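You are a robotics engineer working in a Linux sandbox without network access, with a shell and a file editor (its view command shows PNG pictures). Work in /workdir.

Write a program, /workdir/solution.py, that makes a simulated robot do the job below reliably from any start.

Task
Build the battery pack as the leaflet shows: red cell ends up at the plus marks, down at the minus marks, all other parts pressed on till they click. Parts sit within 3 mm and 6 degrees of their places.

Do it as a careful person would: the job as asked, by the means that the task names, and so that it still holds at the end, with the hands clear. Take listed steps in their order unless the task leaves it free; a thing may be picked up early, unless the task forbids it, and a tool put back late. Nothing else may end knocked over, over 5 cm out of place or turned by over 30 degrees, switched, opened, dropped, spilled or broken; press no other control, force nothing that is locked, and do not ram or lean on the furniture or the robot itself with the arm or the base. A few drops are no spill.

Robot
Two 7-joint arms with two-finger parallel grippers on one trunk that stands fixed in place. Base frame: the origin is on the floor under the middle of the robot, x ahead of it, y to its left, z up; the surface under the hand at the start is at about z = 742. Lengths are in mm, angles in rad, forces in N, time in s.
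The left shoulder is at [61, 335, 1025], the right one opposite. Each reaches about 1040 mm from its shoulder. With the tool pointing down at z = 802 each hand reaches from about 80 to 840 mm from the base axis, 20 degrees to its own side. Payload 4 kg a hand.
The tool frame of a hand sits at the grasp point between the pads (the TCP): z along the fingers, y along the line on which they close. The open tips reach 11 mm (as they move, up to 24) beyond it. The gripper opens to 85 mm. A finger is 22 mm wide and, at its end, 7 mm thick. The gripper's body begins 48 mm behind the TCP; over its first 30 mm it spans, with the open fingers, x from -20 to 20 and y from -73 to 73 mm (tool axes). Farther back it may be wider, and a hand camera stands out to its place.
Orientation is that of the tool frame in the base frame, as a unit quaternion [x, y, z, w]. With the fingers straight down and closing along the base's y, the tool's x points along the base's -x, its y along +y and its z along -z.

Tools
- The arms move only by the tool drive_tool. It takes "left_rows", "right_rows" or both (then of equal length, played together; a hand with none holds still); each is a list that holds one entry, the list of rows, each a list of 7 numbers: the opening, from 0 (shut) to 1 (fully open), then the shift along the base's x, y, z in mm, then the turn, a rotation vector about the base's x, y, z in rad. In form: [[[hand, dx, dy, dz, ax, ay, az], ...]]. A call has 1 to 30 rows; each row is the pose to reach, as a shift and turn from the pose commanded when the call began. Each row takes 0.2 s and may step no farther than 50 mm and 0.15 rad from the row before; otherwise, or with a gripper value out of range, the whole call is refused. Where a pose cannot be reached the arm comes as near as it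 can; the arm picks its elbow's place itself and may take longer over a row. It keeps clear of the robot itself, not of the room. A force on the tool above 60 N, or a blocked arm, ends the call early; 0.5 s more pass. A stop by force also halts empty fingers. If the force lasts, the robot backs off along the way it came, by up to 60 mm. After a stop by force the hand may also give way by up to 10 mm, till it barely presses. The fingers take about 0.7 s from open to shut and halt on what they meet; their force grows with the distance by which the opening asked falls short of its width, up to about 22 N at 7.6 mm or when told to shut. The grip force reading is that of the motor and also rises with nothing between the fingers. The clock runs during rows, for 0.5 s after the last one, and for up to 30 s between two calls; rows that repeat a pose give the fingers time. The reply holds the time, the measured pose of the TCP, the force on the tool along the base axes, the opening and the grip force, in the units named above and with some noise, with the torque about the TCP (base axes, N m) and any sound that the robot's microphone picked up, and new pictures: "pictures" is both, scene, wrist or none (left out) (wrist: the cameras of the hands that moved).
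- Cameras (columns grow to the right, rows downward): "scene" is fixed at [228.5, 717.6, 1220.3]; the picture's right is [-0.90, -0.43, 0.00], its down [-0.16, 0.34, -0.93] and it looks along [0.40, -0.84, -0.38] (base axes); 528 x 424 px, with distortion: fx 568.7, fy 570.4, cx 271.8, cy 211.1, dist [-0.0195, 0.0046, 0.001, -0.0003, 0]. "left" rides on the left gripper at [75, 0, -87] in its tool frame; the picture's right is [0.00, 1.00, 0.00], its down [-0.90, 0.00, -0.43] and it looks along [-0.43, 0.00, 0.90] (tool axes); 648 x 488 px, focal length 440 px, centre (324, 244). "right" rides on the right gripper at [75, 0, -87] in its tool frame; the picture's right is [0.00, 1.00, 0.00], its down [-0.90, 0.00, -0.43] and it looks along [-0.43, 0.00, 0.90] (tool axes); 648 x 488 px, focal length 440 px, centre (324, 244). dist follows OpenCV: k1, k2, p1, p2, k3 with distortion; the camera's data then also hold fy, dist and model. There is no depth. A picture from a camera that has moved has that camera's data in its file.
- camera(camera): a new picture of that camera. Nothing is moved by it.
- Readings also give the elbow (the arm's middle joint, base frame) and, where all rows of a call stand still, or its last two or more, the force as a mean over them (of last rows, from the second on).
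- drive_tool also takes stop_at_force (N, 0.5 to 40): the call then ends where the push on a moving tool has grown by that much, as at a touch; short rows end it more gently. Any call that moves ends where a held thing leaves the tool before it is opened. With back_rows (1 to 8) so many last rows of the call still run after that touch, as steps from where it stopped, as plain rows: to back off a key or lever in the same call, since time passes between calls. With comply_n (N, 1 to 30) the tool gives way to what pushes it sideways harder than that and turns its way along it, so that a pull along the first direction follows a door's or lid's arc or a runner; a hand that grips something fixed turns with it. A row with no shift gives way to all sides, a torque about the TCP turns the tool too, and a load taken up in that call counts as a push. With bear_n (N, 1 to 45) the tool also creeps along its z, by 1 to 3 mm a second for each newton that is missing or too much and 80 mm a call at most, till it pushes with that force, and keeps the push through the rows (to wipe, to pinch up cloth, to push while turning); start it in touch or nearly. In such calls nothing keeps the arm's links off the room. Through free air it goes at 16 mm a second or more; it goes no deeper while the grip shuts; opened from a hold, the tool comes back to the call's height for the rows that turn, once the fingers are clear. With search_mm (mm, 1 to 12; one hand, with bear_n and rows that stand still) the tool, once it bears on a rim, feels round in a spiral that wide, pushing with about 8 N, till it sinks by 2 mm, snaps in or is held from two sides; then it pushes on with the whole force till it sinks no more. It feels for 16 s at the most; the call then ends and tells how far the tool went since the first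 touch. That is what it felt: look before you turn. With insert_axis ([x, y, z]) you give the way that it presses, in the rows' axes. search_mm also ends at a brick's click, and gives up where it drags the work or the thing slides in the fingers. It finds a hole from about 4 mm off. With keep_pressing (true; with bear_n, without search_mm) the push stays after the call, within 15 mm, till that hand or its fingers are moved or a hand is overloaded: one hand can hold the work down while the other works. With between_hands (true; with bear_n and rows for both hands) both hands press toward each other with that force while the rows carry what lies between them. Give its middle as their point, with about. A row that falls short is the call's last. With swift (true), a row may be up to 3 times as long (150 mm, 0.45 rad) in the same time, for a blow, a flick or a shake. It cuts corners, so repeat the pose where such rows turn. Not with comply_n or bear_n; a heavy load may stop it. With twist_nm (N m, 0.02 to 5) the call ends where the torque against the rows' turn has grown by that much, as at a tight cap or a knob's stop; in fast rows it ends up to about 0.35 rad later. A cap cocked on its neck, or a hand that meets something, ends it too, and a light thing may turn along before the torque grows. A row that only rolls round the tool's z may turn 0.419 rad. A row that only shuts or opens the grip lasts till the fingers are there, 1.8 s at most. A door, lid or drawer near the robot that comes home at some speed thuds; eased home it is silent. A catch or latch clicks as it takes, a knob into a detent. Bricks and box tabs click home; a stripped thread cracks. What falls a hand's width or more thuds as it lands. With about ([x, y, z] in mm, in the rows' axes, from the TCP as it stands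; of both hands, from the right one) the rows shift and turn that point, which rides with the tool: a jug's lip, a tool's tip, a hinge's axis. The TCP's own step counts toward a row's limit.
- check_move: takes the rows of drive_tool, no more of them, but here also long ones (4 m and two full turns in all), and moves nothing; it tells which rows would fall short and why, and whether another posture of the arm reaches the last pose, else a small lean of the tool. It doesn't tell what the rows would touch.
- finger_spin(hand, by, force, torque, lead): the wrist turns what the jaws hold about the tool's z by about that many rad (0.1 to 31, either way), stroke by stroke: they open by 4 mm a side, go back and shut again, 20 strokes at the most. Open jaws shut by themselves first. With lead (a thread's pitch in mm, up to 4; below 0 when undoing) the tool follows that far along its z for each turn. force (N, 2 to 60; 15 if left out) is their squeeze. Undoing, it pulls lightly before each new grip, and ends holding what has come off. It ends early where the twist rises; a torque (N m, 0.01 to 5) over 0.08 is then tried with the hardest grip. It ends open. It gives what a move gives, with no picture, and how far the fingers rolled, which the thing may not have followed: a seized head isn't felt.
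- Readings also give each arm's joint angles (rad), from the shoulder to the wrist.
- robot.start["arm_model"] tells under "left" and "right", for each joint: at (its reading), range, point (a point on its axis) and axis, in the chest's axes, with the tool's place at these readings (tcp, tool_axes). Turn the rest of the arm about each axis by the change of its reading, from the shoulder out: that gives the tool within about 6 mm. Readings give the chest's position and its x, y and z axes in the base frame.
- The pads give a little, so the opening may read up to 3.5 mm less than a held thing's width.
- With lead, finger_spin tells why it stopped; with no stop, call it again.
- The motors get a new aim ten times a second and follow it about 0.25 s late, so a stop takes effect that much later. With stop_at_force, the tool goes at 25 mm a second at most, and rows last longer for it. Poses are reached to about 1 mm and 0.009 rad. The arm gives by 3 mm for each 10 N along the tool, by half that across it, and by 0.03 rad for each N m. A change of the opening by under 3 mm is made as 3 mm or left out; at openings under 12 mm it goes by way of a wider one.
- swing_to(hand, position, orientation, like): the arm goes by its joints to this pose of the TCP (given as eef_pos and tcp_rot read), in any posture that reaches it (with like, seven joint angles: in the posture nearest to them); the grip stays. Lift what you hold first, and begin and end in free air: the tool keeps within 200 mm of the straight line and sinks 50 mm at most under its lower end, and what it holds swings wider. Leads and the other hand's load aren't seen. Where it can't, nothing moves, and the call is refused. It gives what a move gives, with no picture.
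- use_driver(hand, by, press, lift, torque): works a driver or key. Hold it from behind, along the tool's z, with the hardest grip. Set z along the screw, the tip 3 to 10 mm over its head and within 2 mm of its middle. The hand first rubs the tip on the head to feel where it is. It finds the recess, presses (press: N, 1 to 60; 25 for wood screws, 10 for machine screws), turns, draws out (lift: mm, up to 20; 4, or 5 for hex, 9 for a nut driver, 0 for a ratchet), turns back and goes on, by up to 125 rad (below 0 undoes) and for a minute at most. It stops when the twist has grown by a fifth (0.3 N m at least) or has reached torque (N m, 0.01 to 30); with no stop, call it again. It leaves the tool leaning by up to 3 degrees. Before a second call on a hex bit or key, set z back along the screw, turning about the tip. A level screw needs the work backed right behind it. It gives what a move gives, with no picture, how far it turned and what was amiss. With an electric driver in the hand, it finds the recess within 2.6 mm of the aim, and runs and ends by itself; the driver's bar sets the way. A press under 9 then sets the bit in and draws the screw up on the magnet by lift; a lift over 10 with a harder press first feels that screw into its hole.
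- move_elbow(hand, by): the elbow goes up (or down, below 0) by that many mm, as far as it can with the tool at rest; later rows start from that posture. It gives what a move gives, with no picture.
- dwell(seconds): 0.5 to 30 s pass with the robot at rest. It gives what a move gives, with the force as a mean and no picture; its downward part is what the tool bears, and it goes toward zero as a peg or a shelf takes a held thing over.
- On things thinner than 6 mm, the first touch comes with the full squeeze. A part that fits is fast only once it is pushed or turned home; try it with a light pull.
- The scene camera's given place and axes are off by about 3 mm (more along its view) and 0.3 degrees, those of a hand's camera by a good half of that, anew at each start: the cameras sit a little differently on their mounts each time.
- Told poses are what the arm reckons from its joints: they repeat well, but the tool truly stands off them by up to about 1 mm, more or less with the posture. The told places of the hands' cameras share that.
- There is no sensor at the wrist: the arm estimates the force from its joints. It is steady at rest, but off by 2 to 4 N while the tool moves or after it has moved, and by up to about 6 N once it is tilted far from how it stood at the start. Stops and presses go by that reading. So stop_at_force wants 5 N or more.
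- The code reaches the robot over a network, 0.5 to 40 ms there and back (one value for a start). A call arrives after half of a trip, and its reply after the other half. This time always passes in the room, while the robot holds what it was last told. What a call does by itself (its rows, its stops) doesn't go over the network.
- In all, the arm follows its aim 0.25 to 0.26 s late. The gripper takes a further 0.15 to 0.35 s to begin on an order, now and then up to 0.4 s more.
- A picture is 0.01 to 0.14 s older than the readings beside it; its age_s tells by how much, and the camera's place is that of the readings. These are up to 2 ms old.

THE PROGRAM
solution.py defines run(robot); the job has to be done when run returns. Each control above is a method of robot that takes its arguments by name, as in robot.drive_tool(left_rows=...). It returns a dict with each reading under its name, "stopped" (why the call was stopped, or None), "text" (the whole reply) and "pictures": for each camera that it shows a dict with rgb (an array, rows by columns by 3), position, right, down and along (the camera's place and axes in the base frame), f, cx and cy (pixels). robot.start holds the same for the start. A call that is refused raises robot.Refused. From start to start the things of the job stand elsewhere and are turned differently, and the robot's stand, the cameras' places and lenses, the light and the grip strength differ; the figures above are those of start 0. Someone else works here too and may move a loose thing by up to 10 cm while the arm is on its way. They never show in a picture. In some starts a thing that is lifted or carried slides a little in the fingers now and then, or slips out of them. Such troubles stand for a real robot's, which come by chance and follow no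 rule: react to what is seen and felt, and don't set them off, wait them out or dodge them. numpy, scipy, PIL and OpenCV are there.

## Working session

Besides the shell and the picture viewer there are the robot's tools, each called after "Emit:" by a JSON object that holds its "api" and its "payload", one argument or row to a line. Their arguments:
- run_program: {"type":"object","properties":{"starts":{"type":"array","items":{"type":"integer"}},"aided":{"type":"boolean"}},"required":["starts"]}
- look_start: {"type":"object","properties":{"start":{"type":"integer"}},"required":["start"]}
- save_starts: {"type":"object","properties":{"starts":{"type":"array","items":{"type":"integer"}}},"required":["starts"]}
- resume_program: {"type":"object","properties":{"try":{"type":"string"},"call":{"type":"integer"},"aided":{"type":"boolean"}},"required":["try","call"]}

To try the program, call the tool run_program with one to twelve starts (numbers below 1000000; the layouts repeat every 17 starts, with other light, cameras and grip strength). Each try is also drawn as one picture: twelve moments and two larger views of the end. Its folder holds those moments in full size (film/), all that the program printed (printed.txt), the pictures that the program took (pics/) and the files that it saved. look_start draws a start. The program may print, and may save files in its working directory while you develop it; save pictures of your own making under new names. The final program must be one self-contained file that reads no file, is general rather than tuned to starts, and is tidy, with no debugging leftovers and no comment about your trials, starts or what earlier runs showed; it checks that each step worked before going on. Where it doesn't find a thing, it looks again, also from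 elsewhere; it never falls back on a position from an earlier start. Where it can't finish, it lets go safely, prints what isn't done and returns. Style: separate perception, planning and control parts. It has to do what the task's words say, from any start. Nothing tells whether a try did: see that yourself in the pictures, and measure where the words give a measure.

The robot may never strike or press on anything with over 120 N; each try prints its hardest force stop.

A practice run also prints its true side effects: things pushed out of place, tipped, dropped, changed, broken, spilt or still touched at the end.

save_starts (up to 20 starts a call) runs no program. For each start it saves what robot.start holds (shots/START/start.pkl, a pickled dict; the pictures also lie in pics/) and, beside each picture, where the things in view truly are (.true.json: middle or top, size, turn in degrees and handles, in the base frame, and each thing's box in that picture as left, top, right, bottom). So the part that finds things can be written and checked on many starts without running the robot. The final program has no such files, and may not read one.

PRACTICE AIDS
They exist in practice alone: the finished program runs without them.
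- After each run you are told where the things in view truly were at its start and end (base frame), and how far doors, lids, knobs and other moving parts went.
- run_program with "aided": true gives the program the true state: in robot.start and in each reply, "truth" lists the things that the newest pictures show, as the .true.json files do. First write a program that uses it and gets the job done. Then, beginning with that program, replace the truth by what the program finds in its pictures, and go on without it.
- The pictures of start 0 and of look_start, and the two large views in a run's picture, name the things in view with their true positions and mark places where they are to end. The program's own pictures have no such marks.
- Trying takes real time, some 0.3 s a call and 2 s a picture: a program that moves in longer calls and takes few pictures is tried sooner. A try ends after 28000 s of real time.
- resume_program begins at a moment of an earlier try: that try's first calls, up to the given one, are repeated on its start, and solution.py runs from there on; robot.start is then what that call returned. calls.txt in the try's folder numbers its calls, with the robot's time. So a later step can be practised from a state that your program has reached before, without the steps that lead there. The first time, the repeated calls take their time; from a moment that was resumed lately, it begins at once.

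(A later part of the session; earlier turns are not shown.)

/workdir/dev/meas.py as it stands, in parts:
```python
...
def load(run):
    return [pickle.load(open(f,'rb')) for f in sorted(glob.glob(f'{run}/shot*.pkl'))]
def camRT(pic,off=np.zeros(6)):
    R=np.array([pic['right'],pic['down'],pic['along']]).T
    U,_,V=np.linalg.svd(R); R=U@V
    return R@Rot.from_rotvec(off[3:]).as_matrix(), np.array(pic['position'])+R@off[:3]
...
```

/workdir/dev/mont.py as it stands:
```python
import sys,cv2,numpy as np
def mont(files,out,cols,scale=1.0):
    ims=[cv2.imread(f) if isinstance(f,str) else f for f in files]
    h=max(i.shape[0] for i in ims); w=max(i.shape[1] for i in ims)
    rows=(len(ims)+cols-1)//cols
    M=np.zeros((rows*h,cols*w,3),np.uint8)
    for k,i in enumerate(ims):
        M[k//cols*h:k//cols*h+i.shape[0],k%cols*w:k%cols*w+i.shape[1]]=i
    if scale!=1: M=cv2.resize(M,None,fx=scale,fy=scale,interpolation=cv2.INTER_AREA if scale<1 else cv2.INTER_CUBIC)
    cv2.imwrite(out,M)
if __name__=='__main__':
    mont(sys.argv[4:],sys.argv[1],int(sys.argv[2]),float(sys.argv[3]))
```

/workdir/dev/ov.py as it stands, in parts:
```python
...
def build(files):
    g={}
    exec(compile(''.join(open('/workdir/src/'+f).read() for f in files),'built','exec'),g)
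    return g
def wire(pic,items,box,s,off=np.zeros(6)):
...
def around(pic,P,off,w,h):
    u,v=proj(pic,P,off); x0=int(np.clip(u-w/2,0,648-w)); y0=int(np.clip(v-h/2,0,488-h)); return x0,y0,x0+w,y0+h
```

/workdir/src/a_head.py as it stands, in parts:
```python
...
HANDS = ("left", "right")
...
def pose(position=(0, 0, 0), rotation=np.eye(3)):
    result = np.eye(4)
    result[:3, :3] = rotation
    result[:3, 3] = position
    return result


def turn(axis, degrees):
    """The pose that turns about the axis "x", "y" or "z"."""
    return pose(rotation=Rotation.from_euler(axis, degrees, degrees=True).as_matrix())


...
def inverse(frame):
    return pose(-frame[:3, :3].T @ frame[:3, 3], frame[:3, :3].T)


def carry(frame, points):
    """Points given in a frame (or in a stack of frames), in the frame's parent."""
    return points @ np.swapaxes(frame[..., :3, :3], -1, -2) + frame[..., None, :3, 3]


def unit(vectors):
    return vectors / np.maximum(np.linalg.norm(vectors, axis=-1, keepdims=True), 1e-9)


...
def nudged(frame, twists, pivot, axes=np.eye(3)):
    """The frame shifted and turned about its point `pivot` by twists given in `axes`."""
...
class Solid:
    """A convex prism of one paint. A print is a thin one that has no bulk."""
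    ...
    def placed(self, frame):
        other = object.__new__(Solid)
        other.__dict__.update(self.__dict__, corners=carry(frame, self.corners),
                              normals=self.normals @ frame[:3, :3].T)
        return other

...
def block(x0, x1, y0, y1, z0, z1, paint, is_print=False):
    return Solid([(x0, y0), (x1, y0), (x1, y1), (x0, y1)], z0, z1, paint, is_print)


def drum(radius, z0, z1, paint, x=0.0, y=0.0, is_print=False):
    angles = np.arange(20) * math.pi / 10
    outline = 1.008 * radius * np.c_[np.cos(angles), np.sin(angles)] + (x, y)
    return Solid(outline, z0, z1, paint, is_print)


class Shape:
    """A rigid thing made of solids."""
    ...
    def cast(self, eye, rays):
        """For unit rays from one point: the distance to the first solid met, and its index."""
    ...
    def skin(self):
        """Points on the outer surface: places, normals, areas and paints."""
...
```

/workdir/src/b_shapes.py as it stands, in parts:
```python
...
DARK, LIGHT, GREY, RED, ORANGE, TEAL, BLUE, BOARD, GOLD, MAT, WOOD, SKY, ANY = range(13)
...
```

```bash
cd /workdir
cat >> src/b_shapes.py <<'E'


def tip_reach(width):
    """How far the fingertips stand beyond the TCP at an opening."""
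    return 10.8 + 0.92 * (math.sqrt(57.15 ** 2 - (width / 2 - 4.6) ** 2) - 42.8)


def bar(start, end, radius):
    """The outline of a straight bar between two points."""
    along = radius * unit(np.subtract(end, start))
    across = np.array([-along[1], along[0]])
    return [start - along - across, end + along - across, end + along + across, start - along + across]


def pad_solids(width):
    tip, bevel = tip_reach(width), 3.0
    outline = [(-11, tip - 38), (11, tip - 38), (11, tip - bevel), (11 - bevel, tip),
               (bevel - 11, tip), (-11, tip - bevel)]
    pad = Solid(outline, -width / 2 - 6.6, -width / 2, ANY).placed(turn("x", 90))
    return [pad, pad.placed(turn("z", 180))]


def gripper_shape(width):
    """The hand in its tool frame, with its linkage, body and cameras."""
    tip, half = tip_reach(width), width / 2
    sideways = pose(rotation=np.array([[0.0, 0, 1], [1, 0, 0], [0, 1, 0]]))
    knuckle, crank = np.array([half + 26, tip - 52]), np.array([62.5, -67 - 0.33 * width])
    finger = [block(-7.5, 7.5, half + 6.6, half + 13.5, tip - 42, tip - 6.5, ANY),
              block(-13.5, 13.5, half + 1, half + 14, tip - 52, tip - 39, ANY),
              Solid(bar(knuckle, crank, 6.5), -13.5, 13.5, ANY).placed(sideways),
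              Solid(bar(np.array([half + 10, tip - 46]), knuckle, 6), -13.5, 13.5, ANY).placed(sideways),
              Solid(bar(np.array([half + 3, tip - 58]), np.array([13.0, -86]), 6.5), -19, 19, ANY).placed(sideways)]
    body = [Solid([(-42, -95), (42, -95), (42, -78), (16, -48), (-16, -48), (-42, -78)], -19, 19, ANY).placed(sideways),
            drum(40, -250, -88, ANY), block(-56, -32, -18, 18, -130, -86, ANY),
            block(38, 95, -18, 18, -120, -86, ANY), block(30, 88, -46, 46, -175, -120, ANY)]
    return Shape(pad_solids(width) + finger + [s.placed(turn("z", 180)) for s in finger] + body)
E
cat > src/c_vision.py <<'E'


# ======================================================================================
# Perception: pictures, and fitting a shape to them
# ======================================================================================

MAT_TINT = np.array([0.645, 1.0, 0.825])
PAINT_WEIGHT = {DARK: 0.25, LIGHT: 0.6, GREY: 0.5, RED: 1.5, MAT: 0.15, ANY: 0.0}
SIGHT_LINES = unit(np.array([(x, y, z) for x in range(-2, 3) for y in range(-2, 3)
                             for z in range(-2, 3) if max(abs(x), abs(y), abs(z)) == 2], float))


def ramp(values, zero, one):
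    return np.clip((values - zero) / (one - zero), 0, 1)


def band(values, low_zero, low_one, high_one, high_zero):
    return ramp(values, low_zero, low_one) * ramp(values, high_zero, high_one)


def white_balance(rgb, gains):
    """Gains that give the green mat its own tint; the old ones where too little of it shows."""
    pixels = rgb[::4, ::4].reshape(1, -1, 3)
    hue, saturation, value = cv2.cvtColor(pixels * gains, cv2.COLOR_RGB2HSV)[0].T
    mat = (abs(hue - 149) < 19) & (abs(saturation - 0.35) < 0.1) & (abs(value - 0.58) < 0.33)
    if mat.mean() < 0.08:
        return gains
    tint = np.median(pixels[0, mat] / pixels[0, mat, 1:2], axis=0)
    return (MAT_TINT / tint).astype(np.float32)


def paint_maps(rgb):
    """How well each pixel fits each paint, from 0 to 1."""
    hue, saturation, value = cv2.split(cv2.cvtColor(rgb, cv2.COLOR_RGB2HSV))
    hue = (hue + 30) % 360 - 30
    saturation = saturation * value / np.maximum(value, 0.2)
    neutral = ramp(saturation, 0.27, 0.17)
    maps = np.zeros(hue.shape + (ANY + 1,), np.float32)
    maps[..., DARK] = neutral * ramp(value, 0.62, 0.42)
    maps[..., LIGHT] = neutral * ramp(value, 0.32, 0.55)
    maps[..., GREY] = neutral * ramp(value, 0.18, 0.32)
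    maps[..., RED] = band(hue, -25, -12, 12, 21) * ramp(saturation, 0.25, 0.42)
    maps[..., ORANGE] = band(hue, 16, 24, 42, 50) * ramp(saturation, 0.48, 0.58)
    maps[..., GOLD] = band(hue, 18, 28, 58, 70) * ramp(saturation, 0.2, 0.4)
    maps[..., TEAL] = band(hue, 158, 166, 193, 201) * ramp(saturation, 0.32, 0.44)
    maps[..., BLUE] = band(hue, 200, 210, 235, 245) * ramp(saturation, 0.38, 0.47)
    maps[..., BOARD] = (band(hue, 85, 105, 140, 146) * ramp(saturation, 0.12, 0.25)
                        + band(hue, 140, 146, 150, 157) * ramp(saturation, 0.46, 0.54))
    maps[..., MAT] = band(hue, 138, 145, 157, 163) * band(saturation, 0.22, 0.28, 0.44, 0.5)
    maps[..., WOOD] = band(hue, 20, 27, 50, 62) * band(saturation, 0.22, 0.29, 0.5, 0.58)
    maps[..., SKY] = band(hue, 190, 198, 214, 220) * band(saturation, 0.2, 0.26, 0.4, 0.46)
    return maps


class View:
    """One picture of a hand camera, with what is known about that hand."""

    def __init__(self, picture, camera, tool, width, gains):
        rgb = picture["rgb"].astype(np.float32) / 255
        self.gains = white_balance(rgb, gains)
        self.rgb = cv2.GaussianBlur(rgb * self.gains, (0, 0), 0.6)
        self.maps = paint_maps(self.rgb)
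        self.size = np.array(rgb.shape[1::-1])
        self.focal, self.centre = picture["f"], np.array([picture["cx"], picture["cy"]]) - 0.5
        self.eye, self.axes = camera[:3, 3], camera[:3, :3]
        self.tool, self.width = tool, width
        self.hidden = self.cover(gripper_shape(width), tool, grow=3)

    def project(self, points):
        local = (points - self.eye) @ self.axes
        depth = np.maximum(local[..., 2], 1e-3)
        return self.centre + self.focal * local[..., :2] / depth[..., None], depth

    def rays(self, pixels):
        return unit(np.c_[(pixels - self.centre) / self.focal, np.ones(len(pixels))]) @ self.axes.T

    def on_level(self, pixels, height):
        """Where the pixels' rays meet a level plane."""
        rays = self.rays(pixels)
        return self.eye + rays * ((height - self.eye[2]) / np.minimum(rays[:, 2], -1e-3))[:, None]

    def inside(self, pixels, border=1):
        return ((pixels > border) & (pixels < self.size - 1 - border)).all(axis=-1)

    def cover(self, shape, frame, grow=0):
        """The mask of the pixels that a thing fills."""
        mask = np.zeros(self.maps.shape[:2], np.uint8)
        for solid in shape.solids:
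            pixels, depth = self.project(carry(frame, solid.corners))
            if not solid.is_print and (depth > 20).sum() > len(depth) / 2:
                hull = cv2.convexHull(np.clip(pixels[depth > 5], -9000, 9000).round().astype(np.int32))
                cv2.fillConvexPoly(mask, hull, 1)
        return cv2.dilate(mask, np.ones((2 * grow + 1,) * 2, np.uint8)) > 0

    def sample(self, image, pixels):
        pixels = pixels.astype(np.float32)
        return cv2.remap(image, pixels[..., 0], pixels[..., 1], cv2.INTER_LINEAR,
                         borderMode=cv2.BORDER_REPLICATE)

    def fit_of(self, pixels, paints):
        columns, rows = np.moveaxis(np.clip(pixels + 0.5, 0, self.size - 1).astype(np.int32), -1, 0)
        return self.maps[rows, columns, paints], rows, columns


def exposure(shape):
    """For each sight line: which skin points the shape itself does not hide."""
    if not hasattr(shape, "exposed"):
        points = shape.skin[0]
        shape.exposed = np.zeros((len(SIGHT_LINES), len(points)), bool)
        for index, line in enumerate(SIGHT_LINES):
            eye = shape.centre + 10 * shape.radius * line
            distance = np.linalg.norm(points - eye, axis=1)
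            shape.exposed[index] = shape.cast(eye, unit(points - eye))[0] > distance - 1.0
    return shape.exposed


def paint_score(shape, poses, views, masks, count=None):
    """For each pose: the skin area seen in its own paint less that seen in another,
    and the area seen at all. Masked pixels count for nothing."""
    points, normals, areas, paints = shape.skin
    weights = areas * np.array([PAINT_WEIGHT.get(p, 1.0) for p in paints])
    chosen = np.flatnonzero(weights)
    if count and count < len(chosen):
        marks = (np.arange(count) + 0.5) / count * weights.sum()
        chosen = np.searchsorted(np.cumsum(weights), marks)
        weights = np.full(len(weights), weights.sum() / count)
    points, normals, weights, paints = points[chosen], normals[chosen], weights[chosen], paints[chosen]
    exposed = exposure(shape)[:, chosen]
    score, seen = np.zeros(len(poses)), np.zeros(len(poses))
    middles = carry(poses, shape.centre[None])[:, 0]
    for view, mask in zip(views, masks):
        pixels, depth = view.project(middles)
        near = np.flatnonzero(view.inside(pixels, -view.focal * shape.radius / depth[:, None]) & (depth > 20))
        for some in np.array_split(near, len(near) * len(points) // 200000 + 1):
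            eyes = np.einsum("nij,ni->nj", poses[some, :3, :3], view.eye - poses[some, :3, 3])
            lines = unit(eyes - shape.centre)
            pixels, _ = view.project(carry(poses[some], points))
            fit, rows, columns = view.fit_of(pixels, paints)
            area = (np.maximum(lines @ normals.T, 0) * weights * view.inside(pixels) * ~mask[rows, columns]
                    * exposed[(lines @ SIGHT_LINES.T).argmax(axis=1)])
            score[some] += (area * (2 * fit - 1)).sum(axis=1)
            seen[some] += area.sum(axis=1)
    return score, seen


def improve(shape, frame, views, masks, spread, axes=np.eye(3), rounds=7, tries=90):
    """Raises the paint score by a random search that narrows as it goes."""
    random = np.random.default_rng(0)
    middle, spread = np.zeros(6), np.array(spread, float)
    for _ in range(rounds):
        twists = middle + spread * random.standard_normal((tries, 6))
        twists[0] = middle
        score, _ = paint_score(shape, nudged(frame, twists, shape.centre, axes), views, masks, 300)
        best = twists[np.argsort(-score)[:tries // 7]]
        spread = 0.35 * spread + 0.65 * np.sqrt(((best - middle) ** 2).mean(axis=0))
        middle = best.mean(axis=0)
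    return nudged(frame, middle, shape.centre, axes)


def first_met(view, pixels, things):
    """Distance to and paint of the first solid along the pixels' rays (-1 where there is none)."""
    rays = view.rays(pixels)
    depth, paint = np.full(len(rays), np.inf), np.full(len(rays), -1)
    for shape, frame in things:
        distance, index = shape.cast((view.eye - frame[:3, 3]) @ frame[:3, :3], rays @ frame[:3, :3])
        nearer = distance < depth
        depth[nearer], paint[nearer] = distance[nearer], shape.paints[index[nearer]]
    return depth, paint


def outline(shape, frame, view, others, spacing):
    """Points on the shape's visible paint borders: their places on the shape,
    their outward normals in the picture, and the paints inside and outside."""
    eye = (view.eye - frame[:3, 3]) @ frame[:3, :3]
    front = shape.normals @ eye > shape.offsets
    edges = shape.edges[front[shape.edges[:, 2]] != front[shape.edges[:, 3]]]
    pixels, depth = view.project(carry(frame, shape.corners))
    edges = edges[(depth[edges[:, 0]] > 25) & (depth[edges[:, 1]] > 25)]
    spans = pixels[edges[:, 1]] - pixels[edges[:, 0]]
    lengths = np.linalg.norm(spans, axis=1)
    marks = np.arange(spacing / 2, lengths.sum(), spacing)
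    which = np.searchsorted(np.cumsum(lengths), marks)
    share = ((np.cumsum(lengths)[which] - marks) / lengths[which])[:, None]
    points = share * shape.corners[edges[which, 0]] + (1 - share) * shape.corners[edges[which, 1]]
    normals = unit(spans[which] @ [[0, 1], [-1, 0]])
    pixels, _ = view.project(carry(frame, points))
    middles, _ = view.project(carry(frame, shape.middles[edges[which, 4]]))
    normals *= np.sign(((pixels - middles) * normals).sum(axis=1))[:, None]
    shown = view.inside(pixels, 4)
    points, normals, pixels, own = (a[shown] for a in (points, normals, pixels, shape.paints[edges[which, 4]]))
    things = [(shape, frame), *others]
    distance = np.linalg.norm(points - eye, axis=1)
    depth, _ = first_met(view, pixels, things)
    _, inner = first_met(view, pixels - 1.5 * normals, things)
    beyond, outer = first_met(view, pixels + 1.5 * normals, things)
    keep = (depth > distance - 1.0) & (inner == own) & (outer != own) & (beyond > distance - 4.0)
    return points[keep], normals[keep], own[keep], np.where(outer[keep] < 0, ANY, outer[keep])


def find_borders(view, pixels, normals, inner, outer, reach):
    """How far along each normal the paint border really lies, and how sure that is."""
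    steps = np.arange(-reach - 3, reach + 4)
    lines = pixels[:, None] + steps[:, None] * normals[:, None]
    colours = view.sample(view.rgb, lines)
    change = view.fit_of(lines, inner[:, None])[0] - view.fit_of(lines, outer[:, None])[0]
    fall = (change[:, :-6] + change[:, 1:-5] - change[:, 5:-1] - change[:, 6:]) / 2
    fall = np.clip(fall, 0, 1) + np.where((inner == ANY) & np.isin(outer, (ANY, DARK, GREY)), 0.4, 0.05)[:, None]
    slope = np.linalg.norm(colours[:, 4:-2] - colours[:, 2:-4], axis=-1)
    best = (fall * np.sqrt(slope) * np.exp(-0.5 * (steps[3:-3] / reach) ** 2)).argmax(axis=1)
    rows = np.arange(len(best))
    local = colours[rows[:, None], best[:, None] + np.arange(7)]
    contrast = local[:, 5] - local[:, 1]
    rise = np.maximum((np.diff(local, axis=1) * contrast[:, None]).sum(axis=-1), 0) ** 2 + 1e-12
    fine = (rise * np.arange(-2.5, 3)).sum(axis=1) / rise.sum(axis=1)
    sure = np.minimum(2 * fall[rows, best], 1) * ramp(np.linalg.norm(contrast, axis=1), 0.02, 0.1)
    return steps[3:-3][best] + fine, sure


def fit_edges(shape, frame, views, doubt, others=(), axes=np.eye(3), reaches=(8, 5, 3, 2), held=False):
    """Fits the shape's paint borders to the pictures. `doubt` tells how far the given pose may be
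    off. Returns the pose, the share of the borders found in place, and their length in pixels."""
    start, doubt = frame, np.asarray(doubt, float)
    twist, found, length = np.zeros(6), 0.0, 0
    for reach in reaches:
        matches = []
        for view in views:
            spacing = np.clip(shape.radius * view.focal / np.linalg.norm(
                carry(frame, shape.centre[None])[0] - view.eye) / 30, 2.0, 5.0)
            hand = [] if held is None else [(gripper_shape(view.width), view.tool)]
            points, normals, inner, outer = outline(shape, frame, view, [*others, *hand], spacing)
            pixels, _ = view.project(carry(frame, points))
            keep = np.ones(len(points), bool)
            if held is False:
                keep = ~view.hidden[tuple(pixels.round().astype(int).T[::-1])]
            if keep.sum() >= 4:
                offset, sure = find_borders(view, pixels[keep], normals[keep], inner[keep], outer[keep], reach)
                matches.append((view, points[keep], normals[keep],
                                pixels[keep] + offset[:, None] * normals[keep], sure, spacing))
        if not matches:
            return start, 0.0, 0
        sure = np.concatenate([m[4] for m in matches])
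        for scale in (reach / 2, reach / 3, reach / 4):
            probes = nudged(start, twist + np.vstack([np.zeros(6), 1e-3 * np.diag(doubt)]), shape.centre, axes)
            misses = np.hstack([((view.project(carry(probes, points))[0] - seen) * normals).sum(axis=-1)
                                for view, points, normals, seen, _, _ in matches])
            slopes = (misses[1:] - misses[0]) / 1e-3
            weight = 0.5 * sure / (1 + (misses[0] / scale) ** 2) ** 2
            step = np.linalg.solve(slopes * weight @ slopes.T + np.eye(6),
                                   -slopes * weight @ misses[0] - twist / doubt)
            twist = twist + step * doubt
        frame = nudged(start, twist, shape.centre, axes)
        found = float(np.mean(sure * (abs(misses[0] + step @ slopes) < 1.3)))
        length = sum(len(m[1]) * m[5] for m in matches)
    return frame, found, length
E
cat > dev/f1.py <<'E'
from ov import *
globals().update(build(['a_head.py','b_shapes.py','c_vision.py']))
def mkview(pic,st,h,off=np.zeros(6)):
    R,e=camRT(pic,off)
    v=View(pic,pose(e,R),pose(st[h+'_eef_pos'],Rot.from_quat(st[h+'_tcp_rot']).as_matrix()),st[h+'_width'],np.ones(3,np.float32)); v.pic=pic
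    return v
def wirev(v,items,P,w,h,s):
    pic=dict(v.pic if hasattr(v,'pic') else {'rgb':(v.rgb*255).clip(0,255).astype(np.uint8)}); pic.update(position=v.eye,right=v.axes[:,0],down=v.axes[:,1],along=v.axes[:,2],cx=v.centre[0],cy=v.centre[1],f=v.focal)
    return wire(pic,items,around(pic,P,np.zeros(6),w,h),s)
if __name__=='__main__':
    ims=[]; out={'left':[],'right':[]}
    for k in range(17):
        st=pickle.load(open(f'shots/{k}/start.pkl','rb'))
        for h in HANDS:
            v=mkview(st['pictures'][h],st,h)
            pads=Shape(pad_solids(v.width))
            T,found,n=fit_edges(pads,v.tool,[v],[3,3,3,.003,.003,.003],others=(),axes=v.tool[:3,:3],reaches=(14,8,4,2),held=None)
            cam=pose(v.eye,v.axes)
            a=(inverse(v.tool)@T)[:3,3]; b=(inverse(T)@cam)[:3,3]; out[h].append(np.r_[a,b])
            if k<5: print(k,h,a.round(2),b.round(2),round(found,2),n)
            if k<2: ims.append(wirev(v,[(gripper_shape(v.width),T)],carry(T,np.array([[0,-48,0.]]))[0],220,200,3))
    for h in HANDS: print(h,np.mean(out[h],0).round(2),np.std(out[h],0).round(2))
    mont(ims,'dev/m1.png',2)
E
python3 dev/f1.py
```

```text
0 left [-0.94 -0.75  0.  ] [ 76.24   0.69 -88.5 ] 0.55 825.0
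0 right [0.29 2.22 1.37] [ 75.    -2.05 -87.59] 0.64 835.0
1 left [-0.6   0.59  2.  ] [ 75.41  -1.12 -90.2 ] 0.59 905.0
1 right [0.77 1.18 1.47] [ 74.22  -1.39 -87.85] 0.63 840.0
2 left [-1.56 -1.31  0.45] [ 75.89   1.14 -89.03] 0.53 830.0
2 right [-0.16  0.54 -0.18] [ 75.09  -1.07 -85.87] 0.55 820.0
3 left [0.15 0.42 0.06] [ 74.65  -0.32 -88.46] 0.62 855.0
3 right [-0.26  1.53 -0.43] [ 75.3   -1.76 -85.61] 0.26 815.0
4 left [-2.58  0.19 -0.17] [ 76.97  -0.23 -88.34] 0.5 810.0
4 right [0.23 0.88 1.86] [ 74.98  -1.46 -88.02] 0.31 830.0
left [ 1.000e-01 -3.000e-02 -1.900e-01  7.490e+01 -4.000e-02 -8.842e+01] [1.31 0.82 1.6  1.23 0.82 1.58]
right [  0.1    0.36   0.99  74.96  -0.42 -87.08] [0.73 1.   0.98 0.73 1.04 1.04]
```

View /workdir/dev/m1.png

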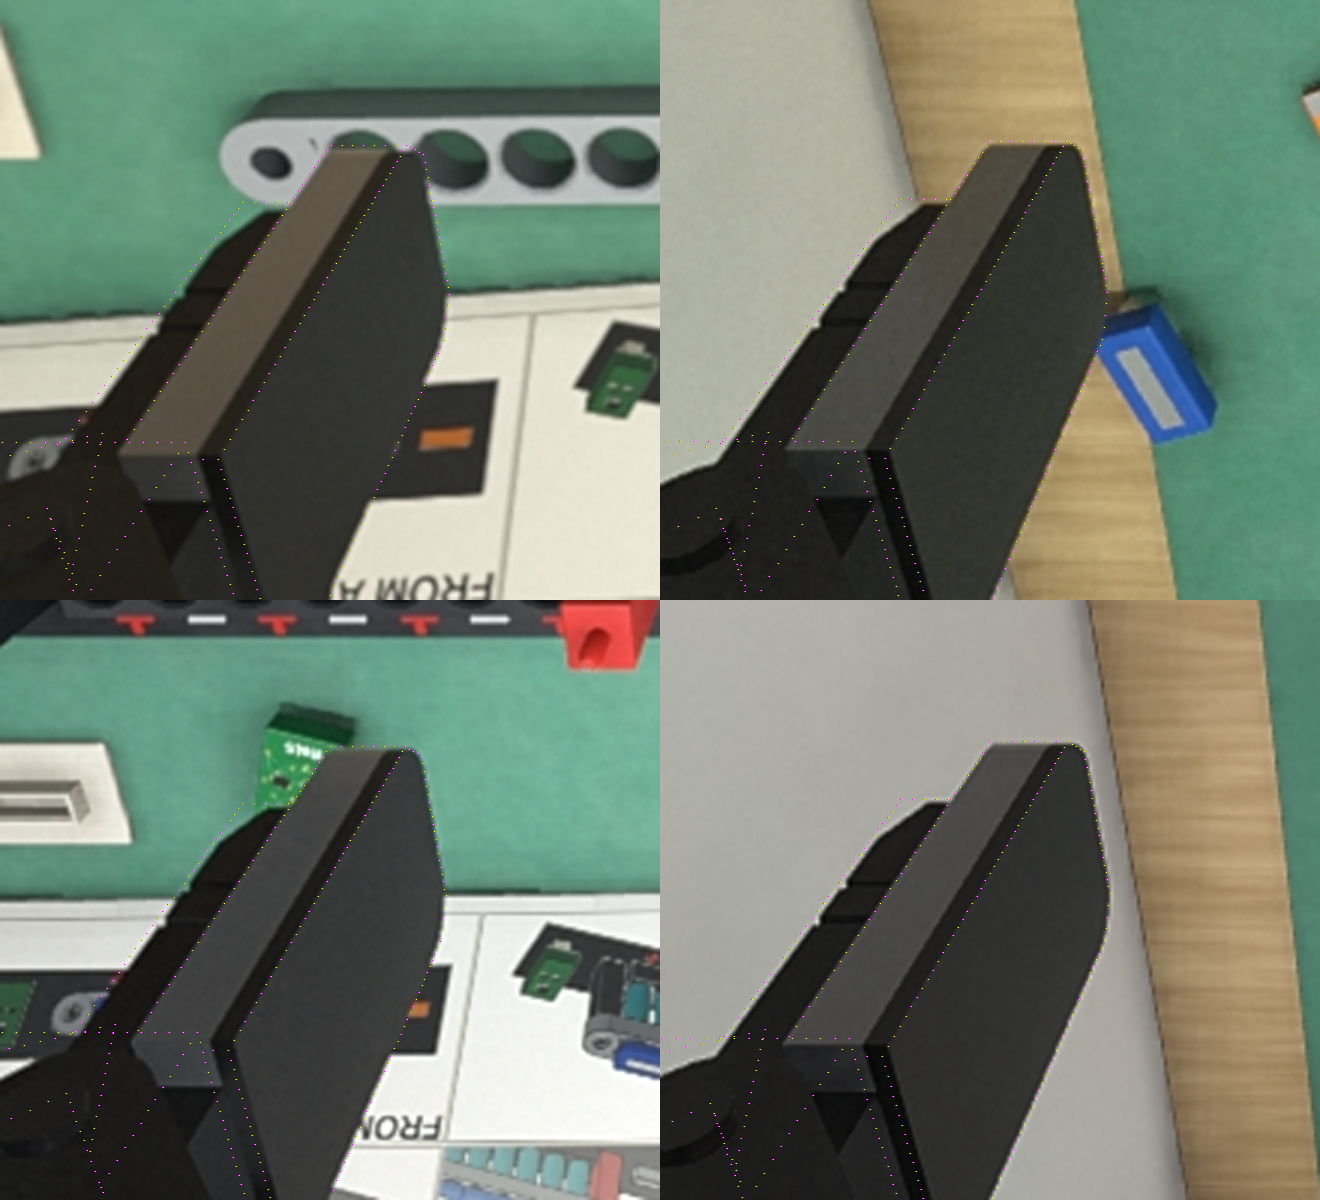

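```bash
cd /workdir && ls -la src dev && cat src/a_head.py
```

```text
dev:
total 4372
drwxr-xr-x 3 agent agent    4096 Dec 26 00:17 .
drwxr-xr-x 8 agent agent    4096 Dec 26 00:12 ..
drwxr-xr-x 2 agent agent    4096 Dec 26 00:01 __pycache__
-rw-r--r-- 1 agent agent    1777 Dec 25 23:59 ba.py
-rw-r--r-- 1 agent agent     240 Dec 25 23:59 ba0.npy
-rw-r--r-- 1 agent agent     630 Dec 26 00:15 c1.py
-rw-r--r-- 1 agent agent  361238 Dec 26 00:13 col.pkl
-rw-r--r-- 1 agent agent    2402 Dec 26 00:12 col.py
-rw-r--r-- 1 agent agent    1015 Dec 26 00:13 col2.py
-rw-r--r-- 1 agent agent    1414 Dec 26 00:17 f1.py
-rw-r--r-- 1 agent agent 1414209 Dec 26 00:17 m1.png
-rw-r--r-- 1 agent agent 2613305 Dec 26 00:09 m2.png
-rw-r--r-- 1 agent agent    1463 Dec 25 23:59 meas.py
-rw-r--r-- 1 agent agent     613 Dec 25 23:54 mont.py
-rw-r--r-- 1 agent agent     596 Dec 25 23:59 o1.py
-rw-r--r-- 1 agent agent     481 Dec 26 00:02 o2.py
-rw-r--r-- 1 agent agent     479 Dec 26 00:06 o3.py
-rw-r--r-- 1 agent agent     596 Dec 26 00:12 o4.py
-rw-r--r-- 1 agent agent    1340 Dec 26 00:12 ov.py
-rw-r--r-- 1 agent agent     760 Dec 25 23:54 tab.py
-rw-r--r-- 1 agent agent    3202 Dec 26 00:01 xlib.py

src:
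total 40
drwxr-xr-x 2 agent agent  4096 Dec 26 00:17 .
drwxr-xr-x 8 agent agent  4096 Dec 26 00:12 ..
-rw-r--r-- 1 agent agent  7847 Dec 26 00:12 a_head.py
-rw-r--r-- 1 agent agent  5473 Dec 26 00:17 b_shapes.py
-rw-r--r-- 1 agent agent 13818 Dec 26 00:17 c_vision.py
"""Builds the seven-cell battery pack of the leaflet with a two-armed robot.

The file has five parts: geometry, the shapes of the things, perception (finding those
shapes in the hand cameras' pictures), planning (grasps, postures, paths) and control.
Lengths are in mm, angles in rad, and a pose is a 4 x 4 matrix.
"""
import math
from dataclasses import dataclass, field

import cv2
import numpy as np
from scipy.spatial.transform import Rotation

HANDS = ("left", "right")
UP = np.array([0.0, 0.0, 1.0])
TABLE_Z = 741.0     # between the bare top and the 2 mm mat on it


# ======================================================================================
# Geometry
# ======================================================================================

def pose(position=(0, 0, 0), rotation=np.eye(3)):
    result = np.eye(4)
    result[:3, :3] = rotation
    result[:3, 3] = position
    return result


def turn(axis, degrees):
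    """The pose that turns about the axis "x", "y" or "z"."""
    return pose(rotation=Rotation.from_euler(axis, degrees, degrees=True).as_matrix())


def shift(x=0.0, y=0.0, z=0.0):
    return pose((x, y, z))


def inverse(frame):
    return pose(-frame[:3, :3].T @ frame[:3, 3], frame[:3, :3].T)


def carry(frame, points):
    """Points given in a frame (or in a stack of frames), in the frame's parent."""
    return points @ np.swapaxes(frame[..., :3, :3], -1, -2) + frame[..., None, :3, 3]


def unit(vectors):
    return vectors / np.maximum(np.linalg.norm(vectors, axis=-1, keepdims=True), 1e-9)


def rotation_between(start, end):
    return Rotation.from_matrix(end[:3, :3] @ start[:3, :3].T).as_rotvec()


def nudged(frame, twists, pivot, axes=np.eye(3)):
    """The frame shifted and turned about its point `pivot` by twists given in `axes`."""
    twists = np.asarray(twists, float)
    spin = Rotation.from_rotvec(twists[..., 3:] @ axes.T).as_matrix()
    result = np.zeros(twists.shape[:-1] + (4, 4))
    result[..., :3, :3] = spin @ frame[:3, :3]
    result[..., :3, 3] = (frame[:3, :3] @ pivot + frame[:3, 3] + twists[..., :3] @ axes.T
                          - result[..., :3, :3] @ pivot)
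    result[..., 3, 3] = 1.0
    return result


class Solid:
    """A convex prism of one paint. A print is a thin one that has no bulk."""

    def __init__(self, outline, low, high, paint, is_print=False):
        outline = np.asarray(outline, float)
        count = len(outline)
        here = np.arange(count)
        after = (here + 1) % count
        sides = outline[after] - outline
        self.paint, self.is_print = paint, is_print
        self.corners = np.vstack([np.c_[outline, np.full(count, z)] for z in (low, high)])
        self.normals = np.vstack([unit(np.c_[sides[:, 1], -sides[:, 0], np.zeros(count)]),
                                  -UP, UP])
        self.edges = np.vstack([np.c_[here, after, here, np.full(count, count)],
                                np.c_[here + count, after + count, here, np.full(count, count + 1)],
                                np.c_[after, after + count, here, after]])

    def placed(self, frame):
        other = object.__new__(Solid)
        other.__dict__.update(self.__dict__, corners=carry(frame, self.corners),
                              normals=self.normals @ frame[:3, :3].T)
        return other

    def surface(self, spacing):
        """Evenly spread points on the faces, with their normals and areas."""
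        count = len(self.corners) // 2
        points, normals, areas = [], [], []
        faces = [[i, (i + 1) % count, (i + 1) % count + count, i + count] for i in range(count)]
        faces += [list(range(count)), list(range(count, 2 * count))]
        for face, normal in zip(faces, self.normals):
            ring = self.corners[face]
            along = unit(ring[1] - ring[0])
            axes = np.array([along, np.cross(normal, along)])
            flat = (ring - ring[0]) @ axes.T
            size = np.ptp(flat, axis=0)
            steps = np.maximum(np.round(size / spacing), 1).astype(int)
            grid = (np.mgrid[:steps[0], :steps[1]].reshape(2, -1).T + 0.5) * size / steps
            grid += flat.min(axis=0)
            contour = flat.astype(np.float32)
            grid = grid[[cv2.pointPolygonTest(contour, tuple(p), False) >= 0 for p in grid]]
            points.append(ring[0] + grid @ axes)
            normals.append(np.tile(normal, (len(grid), 1)))
            areas.append(np.full(len(grid), cv2.contourArea(contour) / max(len(grid), 1)))
        return np.vstack(points), np.vstack(normals), np.concatenate(areas)


def block(x0, x1, y0, y1, z0, z1, paint, is_print=False):
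    return Solid([(x0, y0), (x1, y0), (x1, y1), (x0, y1)], z0, z1, paint, is_print)


def drum(radius, z0, z1, paint, x=0.0, y=0.0, is_print=False):
    angles = np.arange(20) * math.pi / 10
    outline = 1.008 * radius * np.c_[np.cos(angles), np.sin(angles)] + (x, y)
    return Solid(outline, z0, z1, paint, is_print)


class Shape:
    """A rigid thing made of solids."""

    def __init__(self, solids, spacing=4.0):
        self.solids, self.spacing = solids, spacing
        self.paints = np.array([s.paint for s in solids])
        self.bulky = np.array([not s.is_print for s in solids])
        self.normals = np.vstack([s.normals for s in solids])
        self.offsets = np.concatenate([(s.corners @ s.normals.T).max(axis=0) for s in solids])
        self.first_face = np.cumsum([0] + [len(s.normals) for s in solids[:-1]])
        first_corner = np.cumsum([0] + [len(s.corners) for s in solids[:-1]])
        self.corners = np.vstack([s.corners for s in solids])
        self.edges = np.vstack([
            np.c_[s.edges + (c, c, f, f), np.full(len(s.edges), index)]
            for index, (s, c, f) in enumerate(zip(solids, first_corner, self.first_face))])
        self.middles = np.array([s.corners.mean(axis=0) for s in solids])
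        self.centre = (self.corners.min(axis=0) + self.corners.max(axis=0)) / 2
        self.radius = np.linalg.norm(self.corners - self.centre, axis=1).max()
        self._skin = None

    def gaps(self, points):
        """How far points lie outside each solid (below zero: inside)."""
        return np.maximum.reduceat(points @ self.normals.T - self.offsets, self.first_face, axis=-1)

    def cast(self, eye, rays):
        """For unit rays from one point: the distance to the first solid met, and its index."""
        depth, index = np.full(len(rays), np.inf), np.full(len(rays), -1)
        near = np.linalg.norm(np.cross(rays, self.centre - eye), axis=1) < self.radius
        if near.any():
            slope = (rays[near] @ self.normals.T).astype(np.float32)
            slope[slope == 0] = 1e-9
            reach = (self.offsets - self.normals @ eye).astype(np.float32) / slope
            enter = np.maximum.reduceat(np.where(slope < 0, reach, -np.inf), self.first_face, axis=1)
            leave = np.minimum.reduceat(np.where(slope > 0, reach, np.inf), self.first_face, axis=1)
            enter[(enter > leave) | (enter < 0)] = np.inf
            depth[near] = enter.min(axis=1)
            index[near] = np.where(np.isfinite(depth[near]), enter.argmin(axis=1), -1)
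        return depth, index

    @property
    def skin(self):
        """Points on the outer surface: places, normals, areas and paints."""
        if self._skin is None:
            pieces = [(*s.surface(min(self.spacing, 4.0) if s.is_print else self.spacing), s.paint)
                      for s in self.solids]
            points, normals, areas = (np.concatenate([p[k] for p in pieces]) for k in range(3))
            paints = np.concatenate([np.full(len(p[0]), p[3]) for p in pieces])
            bare = (self.gaps(points + 0.03 * normals).min(axis=1) > 0) & (areas > 1.0)
            self._skin = points[bare], normals[bare], areas[bare], paints[bare]
        return self._skin
```

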